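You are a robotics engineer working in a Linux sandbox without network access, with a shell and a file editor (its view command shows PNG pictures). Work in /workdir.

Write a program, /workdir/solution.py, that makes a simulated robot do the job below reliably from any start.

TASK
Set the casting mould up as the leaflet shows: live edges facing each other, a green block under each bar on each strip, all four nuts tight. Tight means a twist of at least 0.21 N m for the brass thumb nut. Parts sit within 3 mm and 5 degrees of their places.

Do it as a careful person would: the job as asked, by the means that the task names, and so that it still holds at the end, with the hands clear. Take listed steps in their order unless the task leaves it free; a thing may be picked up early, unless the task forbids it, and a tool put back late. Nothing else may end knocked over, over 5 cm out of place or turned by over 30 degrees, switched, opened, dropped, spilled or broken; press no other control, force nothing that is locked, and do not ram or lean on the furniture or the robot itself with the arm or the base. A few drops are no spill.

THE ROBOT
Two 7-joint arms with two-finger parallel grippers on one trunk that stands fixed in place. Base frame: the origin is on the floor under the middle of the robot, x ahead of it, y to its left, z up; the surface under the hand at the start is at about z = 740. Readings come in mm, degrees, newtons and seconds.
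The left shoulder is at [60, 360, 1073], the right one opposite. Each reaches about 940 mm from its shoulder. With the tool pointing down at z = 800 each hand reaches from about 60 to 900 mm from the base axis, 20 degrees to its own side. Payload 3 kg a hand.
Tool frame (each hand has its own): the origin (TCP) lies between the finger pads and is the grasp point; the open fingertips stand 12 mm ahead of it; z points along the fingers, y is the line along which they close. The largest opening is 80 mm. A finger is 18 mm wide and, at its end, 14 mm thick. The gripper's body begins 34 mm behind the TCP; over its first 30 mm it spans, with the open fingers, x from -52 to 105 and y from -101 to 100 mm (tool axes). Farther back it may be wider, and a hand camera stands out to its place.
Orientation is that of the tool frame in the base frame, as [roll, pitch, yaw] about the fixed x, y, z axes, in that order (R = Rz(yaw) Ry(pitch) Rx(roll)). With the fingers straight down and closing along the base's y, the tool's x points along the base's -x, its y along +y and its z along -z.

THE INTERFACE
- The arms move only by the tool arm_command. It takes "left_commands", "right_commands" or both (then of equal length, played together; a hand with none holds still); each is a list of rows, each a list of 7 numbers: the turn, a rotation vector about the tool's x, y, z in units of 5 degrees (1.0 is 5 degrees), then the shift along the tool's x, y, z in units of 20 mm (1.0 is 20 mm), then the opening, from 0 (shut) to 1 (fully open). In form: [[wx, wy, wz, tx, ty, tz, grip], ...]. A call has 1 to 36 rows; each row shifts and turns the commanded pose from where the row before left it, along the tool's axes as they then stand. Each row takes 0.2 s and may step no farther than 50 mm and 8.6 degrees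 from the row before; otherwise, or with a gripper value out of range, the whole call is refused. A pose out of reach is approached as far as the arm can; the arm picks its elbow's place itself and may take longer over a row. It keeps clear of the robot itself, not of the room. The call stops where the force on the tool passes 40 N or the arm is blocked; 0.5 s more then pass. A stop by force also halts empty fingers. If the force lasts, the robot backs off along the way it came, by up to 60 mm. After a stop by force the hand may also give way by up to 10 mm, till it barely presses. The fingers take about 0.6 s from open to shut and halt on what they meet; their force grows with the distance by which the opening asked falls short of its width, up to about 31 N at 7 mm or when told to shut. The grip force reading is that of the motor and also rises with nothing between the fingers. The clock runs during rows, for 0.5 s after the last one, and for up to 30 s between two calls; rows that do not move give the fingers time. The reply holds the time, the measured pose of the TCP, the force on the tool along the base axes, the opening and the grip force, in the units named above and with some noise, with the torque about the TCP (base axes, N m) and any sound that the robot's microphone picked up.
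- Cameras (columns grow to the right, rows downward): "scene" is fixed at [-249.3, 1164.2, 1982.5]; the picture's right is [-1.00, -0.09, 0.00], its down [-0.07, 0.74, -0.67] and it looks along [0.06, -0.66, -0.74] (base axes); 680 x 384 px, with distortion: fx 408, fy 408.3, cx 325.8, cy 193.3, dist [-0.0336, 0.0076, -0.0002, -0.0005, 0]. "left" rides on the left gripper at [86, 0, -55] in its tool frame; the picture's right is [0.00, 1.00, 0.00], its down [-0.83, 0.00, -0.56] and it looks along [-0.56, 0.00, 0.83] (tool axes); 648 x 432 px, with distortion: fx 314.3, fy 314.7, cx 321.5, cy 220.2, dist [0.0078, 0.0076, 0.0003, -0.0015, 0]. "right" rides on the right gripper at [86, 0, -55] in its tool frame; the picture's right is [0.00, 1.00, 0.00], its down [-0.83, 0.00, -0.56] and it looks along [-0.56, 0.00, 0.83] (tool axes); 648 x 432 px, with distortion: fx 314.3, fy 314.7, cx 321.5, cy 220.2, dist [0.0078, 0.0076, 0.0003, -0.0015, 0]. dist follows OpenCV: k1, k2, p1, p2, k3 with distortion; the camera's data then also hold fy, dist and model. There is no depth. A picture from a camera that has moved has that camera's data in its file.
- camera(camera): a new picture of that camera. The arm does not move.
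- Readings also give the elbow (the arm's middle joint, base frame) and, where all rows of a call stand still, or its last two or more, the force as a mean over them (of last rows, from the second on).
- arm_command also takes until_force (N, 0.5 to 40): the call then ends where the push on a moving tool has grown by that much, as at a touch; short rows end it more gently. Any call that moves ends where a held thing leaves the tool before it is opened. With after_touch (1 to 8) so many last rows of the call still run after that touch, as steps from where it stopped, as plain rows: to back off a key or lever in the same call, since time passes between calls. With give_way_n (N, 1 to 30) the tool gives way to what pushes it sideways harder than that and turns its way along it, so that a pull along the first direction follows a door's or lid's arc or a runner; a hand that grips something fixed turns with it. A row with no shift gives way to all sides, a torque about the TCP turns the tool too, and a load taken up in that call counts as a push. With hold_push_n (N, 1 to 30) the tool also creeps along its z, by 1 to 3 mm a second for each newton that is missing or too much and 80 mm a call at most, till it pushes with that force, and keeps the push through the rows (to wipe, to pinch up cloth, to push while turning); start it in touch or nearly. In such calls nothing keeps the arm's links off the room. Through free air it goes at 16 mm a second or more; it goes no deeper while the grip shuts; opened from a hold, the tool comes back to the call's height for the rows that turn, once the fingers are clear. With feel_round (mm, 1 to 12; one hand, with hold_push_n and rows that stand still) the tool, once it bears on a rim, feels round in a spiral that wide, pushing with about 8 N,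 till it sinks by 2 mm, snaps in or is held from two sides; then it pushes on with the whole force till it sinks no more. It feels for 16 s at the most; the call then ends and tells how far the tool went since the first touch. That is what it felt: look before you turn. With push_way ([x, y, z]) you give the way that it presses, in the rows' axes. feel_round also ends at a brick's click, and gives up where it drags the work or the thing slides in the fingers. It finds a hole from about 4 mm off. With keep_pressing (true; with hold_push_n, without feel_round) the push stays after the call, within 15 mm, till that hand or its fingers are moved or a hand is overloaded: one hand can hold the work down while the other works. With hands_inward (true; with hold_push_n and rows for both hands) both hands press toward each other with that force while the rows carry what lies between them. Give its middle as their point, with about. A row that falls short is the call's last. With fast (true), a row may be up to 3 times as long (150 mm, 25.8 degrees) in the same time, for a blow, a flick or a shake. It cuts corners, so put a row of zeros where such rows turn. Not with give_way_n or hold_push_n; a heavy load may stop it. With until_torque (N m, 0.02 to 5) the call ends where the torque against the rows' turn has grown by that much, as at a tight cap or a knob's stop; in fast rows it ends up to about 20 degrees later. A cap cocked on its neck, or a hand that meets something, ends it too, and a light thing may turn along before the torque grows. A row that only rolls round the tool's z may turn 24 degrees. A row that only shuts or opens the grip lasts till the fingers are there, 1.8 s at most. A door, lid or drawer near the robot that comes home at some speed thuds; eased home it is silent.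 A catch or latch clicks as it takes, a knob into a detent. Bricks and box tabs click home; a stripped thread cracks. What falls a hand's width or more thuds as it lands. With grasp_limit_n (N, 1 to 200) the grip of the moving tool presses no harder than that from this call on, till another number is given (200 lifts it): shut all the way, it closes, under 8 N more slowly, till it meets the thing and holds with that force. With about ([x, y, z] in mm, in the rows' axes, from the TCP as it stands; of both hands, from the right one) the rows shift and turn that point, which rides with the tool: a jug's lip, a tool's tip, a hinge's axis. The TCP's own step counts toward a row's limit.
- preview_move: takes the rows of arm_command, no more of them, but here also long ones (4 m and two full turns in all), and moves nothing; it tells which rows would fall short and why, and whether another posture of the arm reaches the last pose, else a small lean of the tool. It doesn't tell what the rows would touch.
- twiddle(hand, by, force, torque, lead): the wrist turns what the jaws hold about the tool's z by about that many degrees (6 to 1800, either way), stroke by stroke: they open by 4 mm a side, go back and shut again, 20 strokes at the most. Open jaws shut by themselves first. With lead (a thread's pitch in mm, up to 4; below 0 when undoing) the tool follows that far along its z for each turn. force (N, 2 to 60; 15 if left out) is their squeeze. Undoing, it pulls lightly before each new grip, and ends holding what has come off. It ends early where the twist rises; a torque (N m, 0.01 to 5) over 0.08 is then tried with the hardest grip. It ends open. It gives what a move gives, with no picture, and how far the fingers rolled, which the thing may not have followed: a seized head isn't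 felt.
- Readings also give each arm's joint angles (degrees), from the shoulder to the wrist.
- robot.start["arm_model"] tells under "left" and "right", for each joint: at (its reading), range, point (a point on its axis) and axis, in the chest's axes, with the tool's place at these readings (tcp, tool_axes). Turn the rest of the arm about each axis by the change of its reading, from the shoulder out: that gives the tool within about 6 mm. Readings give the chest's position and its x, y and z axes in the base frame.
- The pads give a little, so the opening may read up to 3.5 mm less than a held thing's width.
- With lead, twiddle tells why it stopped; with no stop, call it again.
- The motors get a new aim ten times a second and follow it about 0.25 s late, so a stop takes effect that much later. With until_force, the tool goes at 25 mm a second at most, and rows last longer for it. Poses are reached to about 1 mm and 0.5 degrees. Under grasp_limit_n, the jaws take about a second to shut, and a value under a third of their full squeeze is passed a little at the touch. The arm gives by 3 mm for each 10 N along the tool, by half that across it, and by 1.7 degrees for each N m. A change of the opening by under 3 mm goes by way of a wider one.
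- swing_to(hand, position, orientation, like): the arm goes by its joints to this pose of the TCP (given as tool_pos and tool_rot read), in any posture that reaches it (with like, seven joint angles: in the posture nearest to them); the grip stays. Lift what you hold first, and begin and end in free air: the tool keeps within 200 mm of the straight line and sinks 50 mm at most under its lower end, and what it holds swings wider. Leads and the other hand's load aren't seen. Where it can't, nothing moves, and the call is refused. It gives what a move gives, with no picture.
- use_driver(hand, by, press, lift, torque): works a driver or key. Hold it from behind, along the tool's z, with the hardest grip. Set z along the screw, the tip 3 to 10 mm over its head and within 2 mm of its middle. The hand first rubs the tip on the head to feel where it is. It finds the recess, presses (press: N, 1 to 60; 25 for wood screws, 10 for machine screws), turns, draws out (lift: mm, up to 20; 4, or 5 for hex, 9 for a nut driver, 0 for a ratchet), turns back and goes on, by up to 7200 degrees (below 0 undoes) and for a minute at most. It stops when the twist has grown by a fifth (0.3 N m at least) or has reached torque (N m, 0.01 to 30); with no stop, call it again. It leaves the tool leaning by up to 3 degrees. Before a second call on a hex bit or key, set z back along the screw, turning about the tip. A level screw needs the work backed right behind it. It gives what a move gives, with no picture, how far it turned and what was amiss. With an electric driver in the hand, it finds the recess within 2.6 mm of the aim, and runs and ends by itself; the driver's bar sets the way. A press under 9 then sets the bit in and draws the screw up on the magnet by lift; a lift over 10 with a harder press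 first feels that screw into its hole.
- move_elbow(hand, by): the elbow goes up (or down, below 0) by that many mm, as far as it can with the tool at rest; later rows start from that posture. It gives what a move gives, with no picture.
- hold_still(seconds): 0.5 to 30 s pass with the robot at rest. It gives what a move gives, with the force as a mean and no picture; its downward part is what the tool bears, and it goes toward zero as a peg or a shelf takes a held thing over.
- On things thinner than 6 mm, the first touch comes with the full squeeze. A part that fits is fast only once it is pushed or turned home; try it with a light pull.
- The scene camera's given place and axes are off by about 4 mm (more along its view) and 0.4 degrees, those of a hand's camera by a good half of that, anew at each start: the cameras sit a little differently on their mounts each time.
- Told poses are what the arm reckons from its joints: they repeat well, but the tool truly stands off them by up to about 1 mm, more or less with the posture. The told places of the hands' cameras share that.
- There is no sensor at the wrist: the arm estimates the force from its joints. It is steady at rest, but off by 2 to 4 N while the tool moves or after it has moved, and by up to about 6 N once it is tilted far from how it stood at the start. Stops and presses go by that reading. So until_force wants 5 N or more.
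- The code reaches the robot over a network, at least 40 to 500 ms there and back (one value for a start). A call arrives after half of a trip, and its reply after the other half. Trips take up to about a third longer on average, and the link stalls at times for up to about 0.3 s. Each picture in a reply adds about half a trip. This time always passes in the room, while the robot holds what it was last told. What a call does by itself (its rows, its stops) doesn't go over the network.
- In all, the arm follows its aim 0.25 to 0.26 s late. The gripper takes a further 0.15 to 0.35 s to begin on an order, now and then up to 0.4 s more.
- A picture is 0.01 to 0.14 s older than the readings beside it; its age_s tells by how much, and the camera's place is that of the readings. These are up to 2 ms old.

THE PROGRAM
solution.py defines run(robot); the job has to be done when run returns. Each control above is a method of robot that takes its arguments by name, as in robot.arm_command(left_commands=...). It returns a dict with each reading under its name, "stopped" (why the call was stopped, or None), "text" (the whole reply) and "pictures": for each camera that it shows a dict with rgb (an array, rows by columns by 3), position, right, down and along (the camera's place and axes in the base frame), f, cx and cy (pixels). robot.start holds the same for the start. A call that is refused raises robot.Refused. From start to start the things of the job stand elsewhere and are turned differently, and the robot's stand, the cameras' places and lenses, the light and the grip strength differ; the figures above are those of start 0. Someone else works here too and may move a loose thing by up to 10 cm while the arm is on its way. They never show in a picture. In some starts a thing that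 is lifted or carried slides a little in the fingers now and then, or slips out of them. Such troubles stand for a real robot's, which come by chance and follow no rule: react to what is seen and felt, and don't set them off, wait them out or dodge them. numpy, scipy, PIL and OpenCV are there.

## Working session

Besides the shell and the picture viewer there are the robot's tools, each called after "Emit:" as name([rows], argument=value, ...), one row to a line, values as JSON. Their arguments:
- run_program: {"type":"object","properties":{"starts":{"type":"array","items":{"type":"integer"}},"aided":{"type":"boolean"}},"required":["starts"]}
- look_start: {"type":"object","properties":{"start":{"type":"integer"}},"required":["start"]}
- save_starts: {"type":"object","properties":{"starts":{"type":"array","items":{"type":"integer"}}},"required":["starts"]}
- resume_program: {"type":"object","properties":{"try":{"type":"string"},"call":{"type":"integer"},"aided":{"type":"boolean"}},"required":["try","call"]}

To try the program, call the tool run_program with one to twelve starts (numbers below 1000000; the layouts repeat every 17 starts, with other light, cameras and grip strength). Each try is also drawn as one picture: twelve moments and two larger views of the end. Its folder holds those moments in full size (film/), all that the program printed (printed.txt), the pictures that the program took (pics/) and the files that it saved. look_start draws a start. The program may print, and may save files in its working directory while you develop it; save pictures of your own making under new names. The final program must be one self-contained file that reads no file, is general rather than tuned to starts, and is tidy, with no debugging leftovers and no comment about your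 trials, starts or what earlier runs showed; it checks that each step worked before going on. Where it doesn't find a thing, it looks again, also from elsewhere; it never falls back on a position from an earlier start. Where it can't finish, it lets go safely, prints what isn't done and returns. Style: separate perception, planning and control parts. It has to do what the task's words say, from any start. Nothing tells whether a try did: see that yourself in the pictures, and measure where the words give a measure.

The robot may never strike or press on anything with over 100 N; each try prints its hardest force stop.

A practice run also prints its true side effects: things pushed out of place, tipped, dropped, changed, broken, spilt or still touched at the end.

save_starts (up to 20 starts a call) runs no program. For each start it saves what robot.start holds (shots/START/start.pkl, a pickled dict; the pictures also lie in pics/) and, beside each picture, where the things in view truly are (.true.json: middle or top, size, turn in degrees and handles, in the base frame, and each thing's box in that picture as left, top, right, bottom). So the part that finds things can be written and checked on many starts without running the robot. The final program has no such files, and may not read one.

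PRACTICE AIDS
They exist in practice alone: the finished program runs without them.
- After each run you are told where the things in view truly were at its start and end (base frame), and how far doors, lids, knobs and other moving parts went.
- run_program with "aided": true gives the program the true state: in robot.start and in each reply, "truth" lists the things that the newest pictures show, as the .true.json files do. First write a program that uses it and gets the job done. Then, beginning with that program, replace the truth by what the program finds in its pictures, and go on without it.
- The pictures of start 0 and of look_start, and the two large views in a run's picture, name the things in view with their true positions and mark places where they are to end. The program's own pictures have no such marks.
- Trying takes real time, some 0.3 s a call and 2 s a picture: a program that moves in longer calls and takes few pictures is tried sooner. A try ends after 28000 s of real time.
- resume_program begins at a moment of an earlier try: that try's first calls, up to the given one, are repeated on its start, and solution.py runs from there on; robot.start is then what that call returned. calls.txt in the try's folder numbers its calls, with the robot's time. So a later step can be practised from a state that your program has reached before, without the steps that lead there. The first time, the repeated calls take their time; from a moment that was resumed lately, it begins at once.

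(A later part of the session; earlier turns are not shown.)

View /tmp/m0.png

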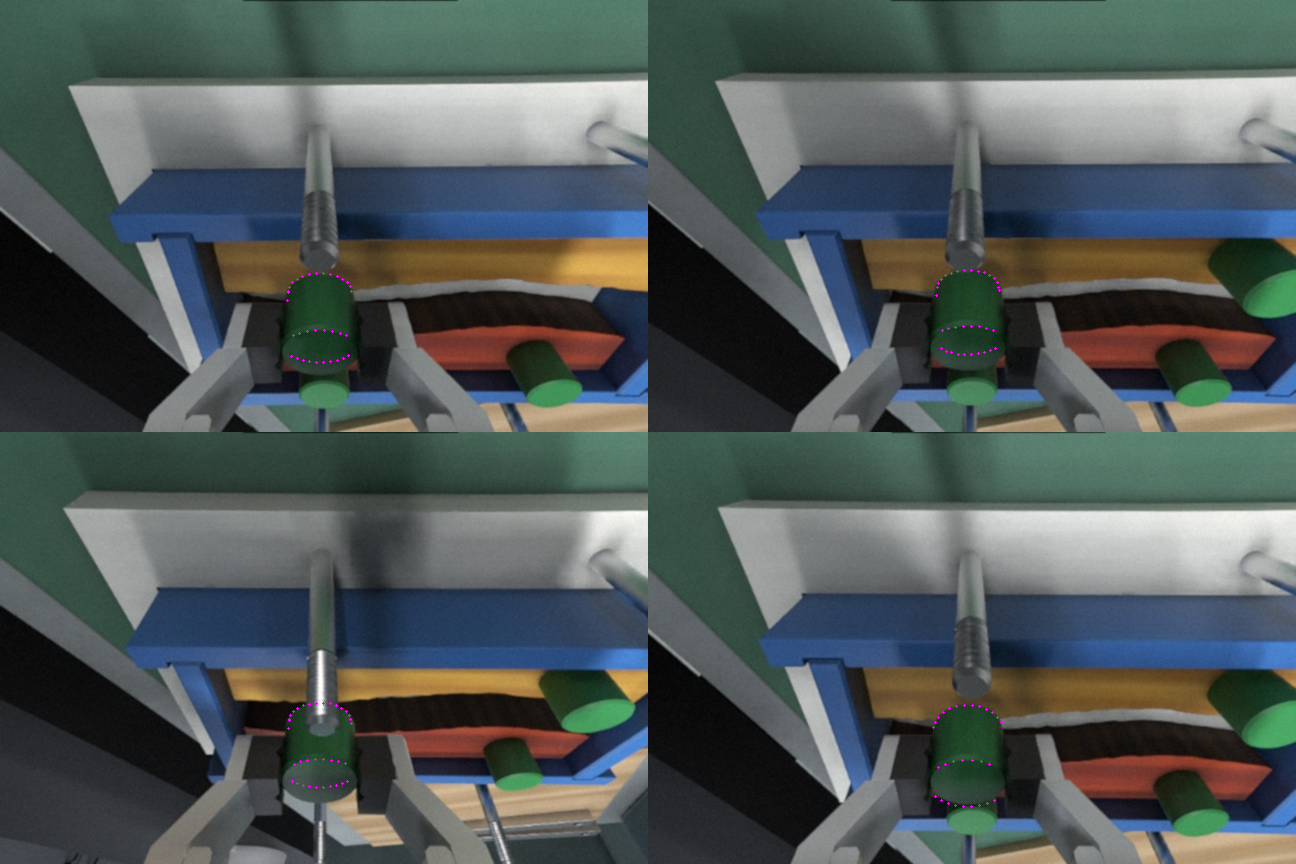

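```bash
cd /workdir && cat > dev/brief.sh <<'E'
#!/bin/bash
# prints only the remarkable lines of a run's log
cut -c1-${W:-180} /workdir/runs/$1/printed.txt | grep -v '^ *$' | grep -v -e ' close ' -e ' take ' -e ' sits .* True' -e 'lower gap -\?[01]\.' -e '\]  base ' -e 'held .* s0\.[6-9].*ERR\[ *-\?[01]\.[0-9 ] *-\?[01]\.[0-9 ] *-\?[01]\.' -e 'confirm .* s0\.[6-9]' -e '-> slot' -e '^.*\] cal ' -e 'confirm block NONE' | awk '/ press /{n++; next} {if(n)print "   ("n" presses)"; n=0; print}'
E
chmod +x dev/brief.sh; dev/brief.sh 026_start0; echo ======; dev/brief.sh 026_start13; awk -F'[[|]' '$2>=526 && $2<=590' runs/026_start6/printed.txt | grep -e lower -e held -e press -e 'confirm bar' | cut -c1-170
```

```text
[48|54] missing {}
[118|183]   lower gap 6.7 xy [-0.2  0.2] F [1.4 1.7 1.2] T [-3.6  0.9 -0.4] stopped in row 6 (
   (2 presses)
[256|371]  held block s0.73 n18 d(tool)[-2.1  0.4  1.3] rot[0.2 0.4 0. ] in tool [-2.4  0.4 11.7] ERR[-2.   0.6  1.7] t2
[276|397]  held block s0.75 n25 d(tool)[-2.7 -0.3  2.9] rot[-0.1  4.5 -0. ] in tool [-2.3  0.2 13.1] ERR[-1.3  0.   2.8] t0
[286|410]  sits block False [-55.2  31.2  34.6] h90.0 t3.2
a block doesn't sit right
[286|410]  sits block False [-54.4 -36.3  34.7] h90.0 t0.9
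a block doesn't sit right
[302|431]  held block s0.76 n24 d(tool)[-1.3 -0.2  1.8] rot[-0.3  4.6  0. ] in tool [-1.5  0.6 10.9] ERR[-1.5  0.4  2.6] t0
[320|454]  held block s0.85 n27 d(tool)[-2.9  0.4  2.2] rot[0.1 4.7 0. ] in tool [-3.1  0.4 11.9] ERR[-2.4 -0.1  3.3] t0
[322|455]  held block s0.53 n16 d(tool)[-0.8  0.2 -0.2] rot[-0.1 -3.3 -0. ] in tool [-3.9  0.6 11.7] ERR[-3.7  0.7  3.1] t5
[332|468]  sits block False [-54.8 -36.8  34.7] h90.0 t1.3
a block doesn't sit right
[346|488]  held block s0.46 n15 d(tool)[-0.1  0.1  0. ] rot[ 0.1 -0.2 -0. ] in tool [0.2 0.1 9.3] ERR[-0.2 -0.2  1.4] t0
[348|489]  held block s0.55 n18 d(tool)[-0.1  0.1 -0.1] rot[ 0.3 -0.4  0. ] in tool [0.  0.2 9.2] ERR[-0.5  0.5  1. ] t1
[402|568]  confirm yellow strip NONE [661.1  50.9 769.4] h-89.0 t2.0
[456|695]   lower gap 10.5 xy [0.6 0.2] F [-2.1  1.1  1.6] T [-2.3 -0.7 -0.3] stopped in row 6 (
   (1 presses)
[494|795]   lower gap 10.1 xy [0.9 0. ] F [-2.1 -3.   1.5] T [ 2.  -0.8  0.4] stopped in row 7 (
   (1 presses)
[516|871]   roll 30 tw 28/42 z 832.9 w 26.4 F [-5.3  4.7  4.2] Tz 0.49 
[517|873]   roll 30 tw -2/14 z 832.7 w 28.2 F [2.4 2.5 1.1] Tz 0.10 
[518|874]   roll 30 tw -32/-14 z 832.8 w 27.9 F [-4.1  1.1  2.5] Tz 0.16 
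[519|876]   roll 30 tw -62/-41 z 832.8 w 26.4 F [-4.7  1.4  1.6] Tz -0.25 
[520|877]   roll 30 tw -92/-69 z 832.7 w 28.2 F [-1.5  2.6  0.6] Tz 0.22 
[536|898]   roll 30 tw -24/2 z 831.7 w 27.9 F [ 3.6 -0.6  1.5] Tz 0.15 
[537|899]   roll 30 tw -54/-24 z 831.6 w 27.9 F [ 2.9 -1.5 -0.3] Tz 0.21 
[538|901]   roll 30 tw -84/-52 z 832.1 w 27.6 F [ 2.1 -3.   0.1] Tz 0.12 
[539|902]   roll 30 tw -114/-79 z 832.1 w 26.4 F [-2.5 -0.5  0.6] Tz 0.43 
[541|908]   roll 30 tw 81/95 z 831.8 w 26.4 F [ 1.  -1.   1.3] Tz 0.20 
[542|909]   roll 30 tw 51/69 z 831.5 w 28.2 F [ 0.  -1.4  1. ] Tz 0.29 
[543|911]   roll 30 tw 21/42 z 831.6 w 26.4 F [0.8 2.3 1.6] Tz -0.08 
[544|912]   roll 30 tw -9/15 z 832.0 w 28.2 F [1.4 1.4 2.5] Tz 0.18 
[560|933]  held nut s0.85 n40 d(tool)[0.1 0.3 0.2] rot[-0.1  0.4  0. ] in tool [ 0.4  0.3 13.7] ERR[-103.1  -42.9  -31.9] t0
[582|1008]   roll 30 tw 35/51 z 833.3 w 26.4 F [-1.1  1.6  0.7] Tz 0.55 
[583|1010]   roll 30 tw 5/22 z 833.6 w 28.2 F [-3.1  1.3  2.8] Tz 0.09 
[584|1011]   roll 30 tw -25/-6 z 833.8 w 27.6 F [0.1 0.2 1. ] Tz 0.39 
[585|1013]   roll 30 tw -55/-35 z 834.2 w 27.0 F [-3.4  0.5  1.2] Tz -0.04 
[586|1014]   roll 30 tw -85/-63 z 834.3 w 28.2 F [-0.5  0.1 -0.7] Tz 0.17 
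[604|1042]   roll 30 tw -20/-9 z 832.6 w 27.9 F [-0.5 -1.4 -1. ] Tz 0.38 
[605|1043]   roll 30 tw -50/-36 z 832.4 w 27.9 F [ 1.4 -0.1  1.2] Tz 0.43 
[606|1044]   roll 30 tw -80/-62 z 832.3 w 28.2 F [ 0.2 -1.1 -0.3] Tz 0.35 
[607|1046]   roll 30 tw -110/-90 z 832.5 w 26.4 F [-0.2 -0.2 -0.7] Tz 0.33 
[609|1052]   roll 30 tw 85/85 z 831.8 w 26.4 F [-0.6 -5.   0.7] Tz 0.27 
[610|1053]   roll 30 tw 55/59 z 831.7 w 26.4 F [ 0.5 -1.4 -1.9] Tz 0.46 
[611|1055]   roll 30 tw 25/31 z 831.7 w 27.9 F [ 0.2 -1.6 -1.3] Tz 0.02 
[612|1056]   roll 30 tw -5/4 z 831.8 w 28.2 F [ 0.9 -1.6 -1.7] Tz 0.31 
[613|1058]   roll 30 tw -35/-22 z 831.9 w 26.4 F [ 4.8 -1.8  0.6] Tz 0.77 
[614|1059]   roll 30 tw -65/-49 z 832.0 w 28.2 F [-0.3 -1.2  0.7] Tz 0.43 
The mould is set up and all four nuts are tight.
[624|1077] END
======
[48|50] missing {}
[142|203]   lower gap 6.8 xy [ 1.3 -0.2] F [ 1.9  2.  -0.2] T [ 0.9 -0.3  0.5] stopped in row 7 (
   (2 presses)
[187|263] STOP stopped in row 12 (left hand): the held thing left the tool; the commanded pose is now the measured one
the left arm was stopped: stopped in row 12 (left hand): the held thing left the tool; the commanded pose is now the measured one
[199|277]  search short wall ['[531.5 339.8 759.4] h3.4 t101.9 r-90 s0.81 ERR[-0.5 -0.2  0.4] t102']
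[199|277] missing {}
[199|277] plan short wall [531.5 339.8 760.2] h3.4 t101.9 left c61 hold[ 0.  11.5  0. ] p90 tw[51.2 11.9  0.2] -> STAGE [ 544. -216.  755.]
[205|297] plan short wall [531.6 341.  760.5] h3.1 t101.7 left c58 hold[41.2  8.9  0. ] p90 tw[-128.6   10.7    9.6] -> RELAY [ 400. -220.  940.]
[210|308]   lower gap 5.1 xy [ 0.2 -0.7] F [ 0.8  0.1 -1.6] T [2.6 1.2 1.4] stopped in row 11 
the hand met something on its way down to a short wall
[212|310] plan short wall [531.6 341.  760.5] h3.1 t101.7 left c60 hold[ 0.  11.5  0. ] p90 tw[50.9 11.7 -0.3] -> STAGE [ 544. -216.  755.]
[218|325] plan short wall [532.6 337.  760.4] h1.5 t102.3 left c61 hold[ 0.  11.5  0. ] p90 tw[49.7 12.3 -0.2] -> STAGE [ 544. -216.  755.]
[226|347]   lower gap 4.0 xy [1.7 0.1] F [-0.1  0.2  0.1] T [1.3 0.3 1.6] stopped in row 8 (
[228|350] plan short wall [ 545.8 -215.8  755.5] h0.1 t90.5 right c45 hold[-41.2   8.9   0. ] p90 tw[-62.9  -2.7 -10. ] -> RELAY [400. 220. 940.]
[236|359] plan short wall [ 547.3 -215.4  755. ] h-0.1 t90.0 right c44 hold[-41.2   8.9   0. ] p90 tw[-63.1  -3.1  -9.5] -> RELAY [400. 220. 940.]
[254|390] onward ('STAGE', array([ 492., -200.,  770.]))
[257|402]   lower gap 2.6 xy [-0.  -0.7] F [ 1.1 -0.7  1.1] T [1.8 3.6 0.4] 
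[263|419] SWING right [1.6, -28.9, -23.8, 146.9, -13.0, 60.5, -13.2]
[353|550] plan block [ 326.5 -166.3  752.1] h95.3 t90.3 right c46 hold[-7.1  0.   7.1] p45 tw[-75.1  22.8  39.2] -> STAGE [ 496.  -208.   764.3]
[359|562] plan block [ 326.8 -166.2  752.2] h92.0 t89.2 right c46 hold[-7.1  0.   7.1] p45 tw[-78.3  24.2  36.9] -> STAGE [ 496.  -208.   764.3]
[367|578]   lower gap 2.8 xy [-0.5 -0.4] F [ 2.6  0.5 -0.8] T [0.1 2.9 0.4] stopped in row 8 (
[489|790]  held nut s0.85 n40 d(tool)[0.1 0.1 0.3] rot[-0.2  0.4  0. ] in tool [-0.   0.1  8.9] ERR[-110.2   -0.2  -30.8] t0
[529|892]   lower gap 10.4 xy [ 0.4 -0.7] F [-0.3 -1.4 -1.7] T [1.9 1.4 1.2] stopped in row 7 (
   (2 presses)
[551|970]   roll 30 tw 17/23 z 833.8 w 26.2 F [-2.5  6.1  0.1] Tz 0.14 
[552|971]   roll 30 tw -13/-4 z 833.4 w 26.2 F [-0.2  6.3 -0.2] Tz 0.05 
[553|972]   roll 30 tw -43/-30 z 833.4 w 26.2 F [2.4 5.9 0.1] Tz -0.03 
[554|974]   roll 30 tw -73/-57 z 833.1 w 26.2 F [ 5.6  4.4 -1.1] Tz 0.35 
[555|975]   roll 30 tw -103/-83 z 833.2 w 26.2 F [ 4.9  0.3 -1.9] Tz 0.80 
[557|982]   roll 30 tw 92/90 z 832.2 w 27.7 F [-1.   2.9  0.5] Tz 0.04 
[558|983]   roll 30 tw 62/64 z 832.0 w 28.1 F [ 2.4  1.5 -1.3] Tz 0.47 
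[559|984]   roll 30 tw 32/37 z 832.0 w 26.2 F [ 1.5  2.1 -0.6] Tz 0.38 
[560|986]   roll 30 tw 2/10 z 832.1 w 28.1 F [ 4.5  2.3 -0.4] Tz 0.29 
[576|1006]   roll 30 tw -30/-22 z 831.6 w 27.7 F [ 3.3  0.4 -1.2] Tz 0.28 
[577|1008]   roll 30 tw -60/-49 z 831.5 w 27.7 F [ 3.2 -0.2  1. ] Tz 0.38 
[578|1009]   roll 30 tw -90/-77 z 831.5 w 28.1 F [ 4.2 -5.  -1.5] Tz 0.35 
[579|1011]   roll 30 tw -120/-105 z 831.4 w 26.2 F [ 1.5 -0.9  0.1] Tz 0.40 
[581|1016]   roll 30 tw 75/78 z 831.5 w 26.2 F [ 0.4 -2.5 -0.9] Tz 0.57 
[582|1018]   roll 30 tw 45/51 z 831.4 w 26.2 F [ 0.1 -0.4 -0.6] Tz 0.65 
[583|1019]   roll 30 tw 15/22 z 831.5 w 28.1 F [ 2.3 -0.1  0. ] Tz 0.10 
[584|1020]   roll 30 tw -15/-6 z 831.6 w 27.7 F [0.7 1.  0.1] Tz 0.37 
[585|1022]   roll 30 tw -45/-35 z 831.5 w 27.0 F [ 1.4 -0.8 -0.9] Tz -0.03 
[586|1023]   roll 30 tw -75/-63 z 831.4 w 28.1 F [ 1.3 -2.2 -1.8] Tz 0.17 
[588|1026] plan nut [660.6 221.  750.6] h95.0 t37.7 left c27 hold[-2.7  0.  12.6] p15 tw[ 72.1 -10.3  20.2] -> STAGE [ 492.  -212.   756.5]
[594|1036] plan nut [660.2 221.2 751. ] h126.0 t40.0 left c30 hold[-5.2  0.  11.6] p30 tw[77.3 -5.3  8.5] -> STAGE [ 492.  -212.   758.2]
[604|1055]   lower gap 4.4 xy [-0.2  0.7] F [ 0.5 -1.3  0.9] T [1.8 1.6 1.8] stopped in row 9 (
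[644|1155]   roll 30 tw 22/21 z 832.9 w 26.2 F [ 0.9 -2.1  0. ] Tz 0.08 
[645|1158]   roll 30 tw -8/-6 z 832.9 w 26.6 F [ 3.4  2.  -1. ] Tz 0.28 
[646|1159]   roll 30 tw -38/-33 z 833.8 w 27.7 F [ 1.   1.5 -0.8] Tz -0.04 
[647|1160]   roll 30 tw -68/-58 z 834.2 w 28.1 F [-1.  -0.4  0.2] Tz 0.21 
[648|1162]   roll 30 tw -98/-85 z 834.3 w 26.2 F [ 4.6  1.9 -0.3] Tz 0.62 
[650|1168]   roll 30 tw 97/88 z 832.9 w 27.7 F [ 1.6 -1.8  0.1] Tz 0.22 
[666|1188]   roll 30 tw -21/-28 z 832.4 w 27.7 F [1.4 0.2 0.4] Tz 0.23 
[667|1190]   roll 30 tw -51/-56 z 832.3 w 27.7 F [ 3.9 -0.2 -1.9] Tz 0.35 
[668|1191]   roll 30 tw -81/-84 z 832.2 w 27.7 F [ 3.5  1.4 -1.6] Tz 0.30 
[669|1192]   roll 30 tw -111/-112 z 832.2 w 28.1 F [ 2.1  0.1 -0.1] Tz 0.07 
[671|1198]   roll 30 tw 84/67 z 832.1 w 26.2 F [ 3.4  0.8 -0.1] Tz 0.23 
[672|1199]   roll 30 tw 54/41 z 832.0 w 26.2 F [ 4.   1.6 -1.8] Tz 0.47 
[673|1200]   roll 30 tw 24/13 z 831.7 w 28.1 F [ 0.7 -0.6  2.2] Tz 0.23 
[674|1202]   roll 30 tw -6/-15 z 831.6 w 26.2 F [ 0.5 -1.9  0.6] Tz -0.19 
[675|1203]   roll 30 tw -36/-42 z 831.6 w 28.1 F [-1.3  0.2 -1.3] Tz -0.01 
[683|1211]  confirm yellow strip NONE [521.7  43.6 769.7] h-82.8 t1.7
The mould is set up and all four nuts are tight.
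[685|1222] END
[526|719]  confirm bar [ 505.8 -311.9  753.4] h175.1 t0.6 s0.92 d[-0.6  0.  -1.6  0.5  0.3 -0.2] ERR[-0.2  0.1 -1.6] t0
[529|725]   lower gap -0.1 xy [-0.2  0.5] F [-1.4  2.9 -1.3] T [-2.6 -0.7 -1.4] 
[534|731]  held bar s0.92 n45 d(tool)[-0.1  0.2  0.3] rot[-0.1 -0.2  0. ] in tool [-10.5   0.2   7.8] ERR[0.2 0.2 0. ] t0
[536|737]   lower gap 2.5 xy [-0.1  0.1] F [-0.7 -1.4 -0.2] T [ 0.3 -0.1 -1.7] stopped in row 20 
[544|745]  confirm bar [ 490.  -266.7  753.5] h-0.1 t0.8 s0.90 d[ 0.5  0.2 -1.5 -0.8 -0.2  0.1] ERR[ 0.   0.3 -1.5] t0
[547|750]   lower gap 0.6 xy [-0.1  0.4] F [-1.1  0.  -0.2] T [ 0.1 -1.3 -0.2] 
[552|756]  held bar s0.89 n44 d(tool)[-0.5  0.2  0.3] rot[-0.  -0.2  0.1] in tool [-10.8   0.2   8.6] ERR[-1.2  0.7  0.2] t0
[554|762]   lower gap 0.6 xy [0.2 0. ] F [-1.4  3.2  0.6] T [ 2.4 -1.5 -0.3] 
[570|786]  confirm bar [486.6  52.5 812.7] h68.3 t4.1 s0.94 d[ 0.3 -1.2  1.2  0.1 -0.3  0.1] ERR[ 0.6 -0.5 -0.3] t4
[573|792]   lower gap -0.5 xy [-0.2  0. ] F [-0.2 -0.3  1.4] T [-1. -1.  2.] 
[578|795]  held bar s0.90 n44 d(tool)[-0.5  0.3  0.3] rot[ 0.1 -0.3  0.1] in tool [-10.5   0.4   7.3] ERR[-1.1  0.6  0.7] t0
[580|800]   lower gap 9.1 xy [0.4 0.5] F [1.1 0.2 1.1] T [-1.4 -0.8  0.5] stopped in row 18 
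[581|802]   press [-0.2  0.1  2.5] F [ 4.8 -0.7  0.4] T [1.  0.8 1.8] 
[582|803]   lower gap 1.2 xy [-0.2  0.1] F [4.1 0.1 4.2] T [-0.6  0.9  0.3] 
```

```bash
cd /workdir && cat src/35_bench.py; grep -h PREVIEW runs/*/printed.txt | cut -c1-260 | sort | uniq | head -20
```

```text
# ======================================================================================
# Perception, 3: what else is on the bench
# ======================================================================================

LEAFLET_WIDTH, LEAFLET_LENGTH, LEAFLET_LEAN = 420.0, 300.0, 60.0
MAT_SIZE, BOARD_SIZE = (420.0, 372.0), (300.0, 246.0)
BASKET_HEIGHT, CLOTH_HEIGHT, RIB_HEIGHT = 102.0, 70.0, 7.5


def leaflet_points(foot, across, up):
    """A grid of points on the face of the leaflet, whose lower edge runs along the foot's y."""
    rise, side = np.meshgrid(up, across, indexing="ij")
    return transform(foot @ turn(y=-LEAFLET_LEAN), np.dstack([rise, side, 0 * rise]))


def find_leaflet(views, base):
    """The foot of the leaning plane behind the base on which all views show the same drawing."""
    views = showing(views, base[:3, 3] + (250, 0, 60), 5)
    greys = [np.log(view.rgb[..., 1] + 20.0) for view in views]

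    def laid(foot, across, up):
        for view, grey in zip(views, greys):
            pixels = view.project(leaflet_points(foot, across, up))[0]
            yield view.sample(grey, pixels), (view.sample(view.clear, pixels) > 0.99).astype(np.float32)

    def agreement(foot):
        details = [(grey - cv2.blur(grey * seen, (9, 9)) / (cv2.blur(seen, (9, 9)) + 1e-6)) * seen
                   for grey, seen in laid(foot, np.arange(-170, 171, 4.0), np.arange(10, 200, 4.0))]
        own = sum(np.sum(detail ** 2) for detail in details)
        return (np.sum(sum(details) ** 2) - own) / (own + 1e-6)

    middle = shift(*base[:2, 3], TABLE_Z)
    foot = max((middle @ shift(x) @ turn(z=angle) for x in range(110, 300, 5) for angle in range(-15, 16, 3)),
               key=agreement)
    if agreement(foot) < 0.15:
        return None
    across = np.arange(-340, 341, 4.0)
    pictures = list(laid(foot, across, np.arange(10, 160, 4.0)))
    steps = sum(((grey[:, 3:] - grey[:, :-3]) * seen[:, 3:] * seen[:, :-3]).clip(-0.3, 0.3).sum(axis=0)
                for grey, seen in pictures)
    span = round(LEAFLET_WIDTH / 4)
    return foot @ shift(y=across[(steps[:-span] - steps[span:]).argmax()] + 6 + LEAFLET_WIDTH / 2)


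def patches(mask, plan, least):
    """The mask without what is narrower than `least` mm."""
    size = round(least / plan.cell) | 1
    closed = cv2.morphologyEx(mask.astype(np.uint8), cv2.MORPH_CLOSE, np.ones((3, 3), np.uint8))
    return cv2.morphologyEx(closed, cv2.MORPH_OPEN, cv2.getStructuringElement(cv2.MORPH_ELLIPSE, (size, size)))


def filled(mask):
    """The mask with each of its patches grown to its convex hull."""
    result = np.zeros_like(mask)
    for outline in cv2.findContours(mask, cv2.RETR_EXTERNAL, cv2.CHAIN_APPROX_SIMPLE)[0]:
        cv2.fillConvexPoly(result, cv2.convexHull(outline), 1)
    return result


def sheets(image, plan, size, count):
    """The masks of up to `count` rectangles of a known size that stand out in the image."""
    found = plan.peaks(image.astype(np.float32), patch_template, *size, count)
    return [(np.abs((plan.xy - (x, y)) @ turn(z=angle)[:2, :2]) < np.divide(size, 2)).all(axis=2)
            for strength, x, y, angle in found if strength > 0.35]


class Bench:
    """The bench apart from the parts: how high it is, and where there is room to put a thing down."""

    def __init__(self, views, plan, things):
        def seen(kind, *heights):
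            return plan.lay(views, lambda view: view.colour(kind), [TABLE_Z + height for height in heights])

        self.plan = plan
        parts = plan.cover(things[1:], 6)
        cloth = patches((seen("cloth", 12) > 0.35) & ~parts, plan, 50)
        basket = filled(patches(seen("basket", 20, 100) > 0.5, plan, 75))
        inward = cv2.distanceTransform(cloth, cv2.DIST_L2, 3) * plan.cell
        self.height = TABLE_Z + np.maximum(cloth * np.minimum(CLOTH_HEIGHT, 20 + 1.3 * inward),
                                           BASKET_HEIGHT * cv2.dilate(basket, np.ones((5, 5), np.uint8)))
        self.room, self.ribbed = np.zeros_like(parts), np.zeros_like(parts)
        for mat in sheets(np.where(plan.cover(things, 0), 0.7, seen("mat", 0)), plan, MAT_SIZE, 1):
            self.room |= mat
        wood = seen("wood", BOARD_HEIGHT)
        grey = plan.lay(views, lambda view: np.log(view.rgb[..., 1] + 20.0), [TABLE_Z + BOARD_HEIGHT + 3])
        lines = cv2.morphologyEx(grey, cv2.MORPH_BLACKHAT, np.ones((5, 5), np.uint8)) > 0.15
        for board in sheets(np.where(parts, 0.6, wood), plan, BOARD_SIZE, 2):
            self.height[board] = np.maximum(self.height[board], TABLE_Z + BOARD_HEIGHT)
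            inner = cv2.erode(board.astype(np.uint8), np.ones((9, 9), np.uint8)) > 0
            ribbed = (inner & lines & ~plan.cover(things, 20)).sum() > 8
            self.room[board], self.ribbed[inner] = not ribbed, ribbed
        self.leaflet = find_leaflet(views, things[0][1])
        self.points = self.raised_points()

    def is_ribbed(self, point):
        column, row = np.clip(np.round((point - self.plan.low) / self.plan.cell), 0, np.subtract(self.ribbed.shape[::-1], 1))
        return bool(self.ribbed[int(row), int(column)])

    def raised_points(self):
        """Points on all that stands above the table."""
        covered = self.height > TABLE_Z
        points = [np.c_[self.plan.xy[covered], self.height[covered]]]
        for z in np.arange(TABLE_Z + 15, self.height.max(), 12.0):
            above = (self.height > z).astype(np.uint8)
            rim = above > cv2.erode(above, np.ones((3, 3), np.uint8))
            points.append(np.c_[self.plan.xy[rim], np.full(rim.sum(), z)])
        if self.leaflet is not None:
            half = LEAFLET_WIDTH / 2 + 5
            face = leaflet_points(self.leaflet, np.arange(-half, half + 1, 8.0), np.arange(0, LEAFLET_LENGTH, 8.0))
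            points += [face.reshape(-1, 3)]
            points += [edge + self.leaflet[:3, 0] * depth for edge in (face[:, 0], face[:, -1]) for depth in (15, 30, 45, 60)]
        return np.vstack(points)
[422|565] PREVIEW left hand would fall short: row 2 (row 2: the arm is stretched; short by 12.0 mm and 1.0 degrees; no clear posture reaches the last pose from here; it does with the tool turned by [20.0, -21.0, -6.0] degrees about the base axes)
[447|600] PREVIEW left hand would fall short: row 2 (row 2: the arm is stretched; short by 16.0 mm and 1.0 degrees; no clear posture reaches the last pose from here; it does with the tool turned by [20.0, -21.0, -6.0] degrees about the base axes)
[473|624] PREVIEW left hand would fall short: row 2 (row 2: the arm is stretched; short by 16.0 mm and 1.0 degrees; no clear posture reaches the last pose from here; it does with the tool turned by [20.0, -21.0, -6.0] degrees about the base axes)
[492|650] PREVIEW left hand would fall short: row 10 (row 10: joint 2, 7 at its end (1 is at the shoulder); short by 3.0 mm and 14.0 degrees; another posture of the arm reaches the last pose)
[494|655] PREVIEW left hand would fall short: row 2 (row 2: the arm is stretched; short by 17.0 mm and 0.0 degrees; no clear posture reaches the last pose from here; it does with the tool turned by [20.0, -21.0, -6.0] degrees about the base axes)
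[499|658] PREVIEW left hand would fall short: row 5 (row 5: joint 1, 7 at its end (1 is at the shoulder); short by 4.0 mm and 19.0 degrees; another posture of the arm reaches the last pose)
[505|656] PREVIEW left hand would fall short: row 2 (row 2: the arm is stretched; short by 17.0 mm and 1.0 degrees; no clear posture reaches the last pose from here; it does with the tool turned by [20.0, -21.0, -6.0] degrees about the base axes)
[528|691] PREVIEW left hand would fall short: row 2 (row 2: the arm is stretched; short by 12.0 mm and 1.0 degrees; no clear posture reaches the last pose from here; it does with the tool turned by [20.0, -21.0, -6.0] degrees about the base axes)
[52|75] PREVIEW left hand would fall short: row 2 (row 2: the arm is stretched; short by 17.0 mm and 1.0 degrees; no clear posture reaches the last pose from here; it does with the tool turned by [20.0, -21.0, -6.0] degrees about the base axes)
[537|687] PREVIEW left hand would fall short: row 2 (row 2: the arm is stretched; short by 16.0 mm and 0.0 degrees; no clear posture reaches the last pose from here; it does with the tool turned by [20.0, -21.0, -6.0] degrees about the base axes)
[560|723] PREVIEW left hand would fall short: row 2 (row 2: the arm is stretched; short by 17.0 mm and 1.0 degrees; no clear posture reaches the last pose from here; it does with the tool turned by [20.0, -21.0, -6.0] degrees about the base axes)
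[571|724] PREVIEW left hand would fall short: row 2 (row 2: the arm is stretched; short by 12.0 mm and 1.0 degrees; no clear posture reaches the last pose from here; it does with the tool turned by [20.0, -21.0, -6.0] degrees about the base axes)
[729|1122] PREVIEW left hand would fall short: row 6 (row 6: the arm would meet the robot's body; short by 42.0 mm and 11.0 degrees; another posture of the arm reaches the last pose)
[735|1130] PREVIEW left hand would fall short: row 5 (row 5: the arm would meet the robot's body; short by 43.0 mm and 11.0 degrees; another posture of the arm reaches the last pose)
[801|1285] PREVIEW left hand would fall short: row 2 (row 2: the arm would meet the robot's body; short by 38.0 mm and 9.0 degrees; another posture of the arm reaches the last pose)
```

```bash
cd /workdir && wc -l src/*.py && ls dev && ls
```

```text
    17 src/00_head.py
   279 src/10_geometry.py
   331 src/20_vision.py
   250 src/30_search.py
   113 src/35_bench.py
   573 src/40_planning.py
   161 src/50_arm.py
   422 src/60_skills.py
   139 src/70_job.py
  2285 total
bak
brief.sh
build.sh
built.py
cal.pkl
data.py
dbg.py
drop.py
edit.py
exp0.py
exp1.py
exp2.py
exp3.py
exp4.py
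fits.py
gaps.py
lib0.py
log.py
meas.py
mock.py
mont.py
nutlog.py
plans.py
resume.sh
short1.py
show.py
t1.py
t10.py
t11.py
t12.py
t13.py
t14.py
t15.py
t16.py
t17.py
t2.py
t3.py
t4.py
t5.py
t6.py
t7.py
t8.py
t9.py
tdet.py
tplan.py
vt.py
__pycache__
dev
pics
runs
shots
solution.py
src
start0
```

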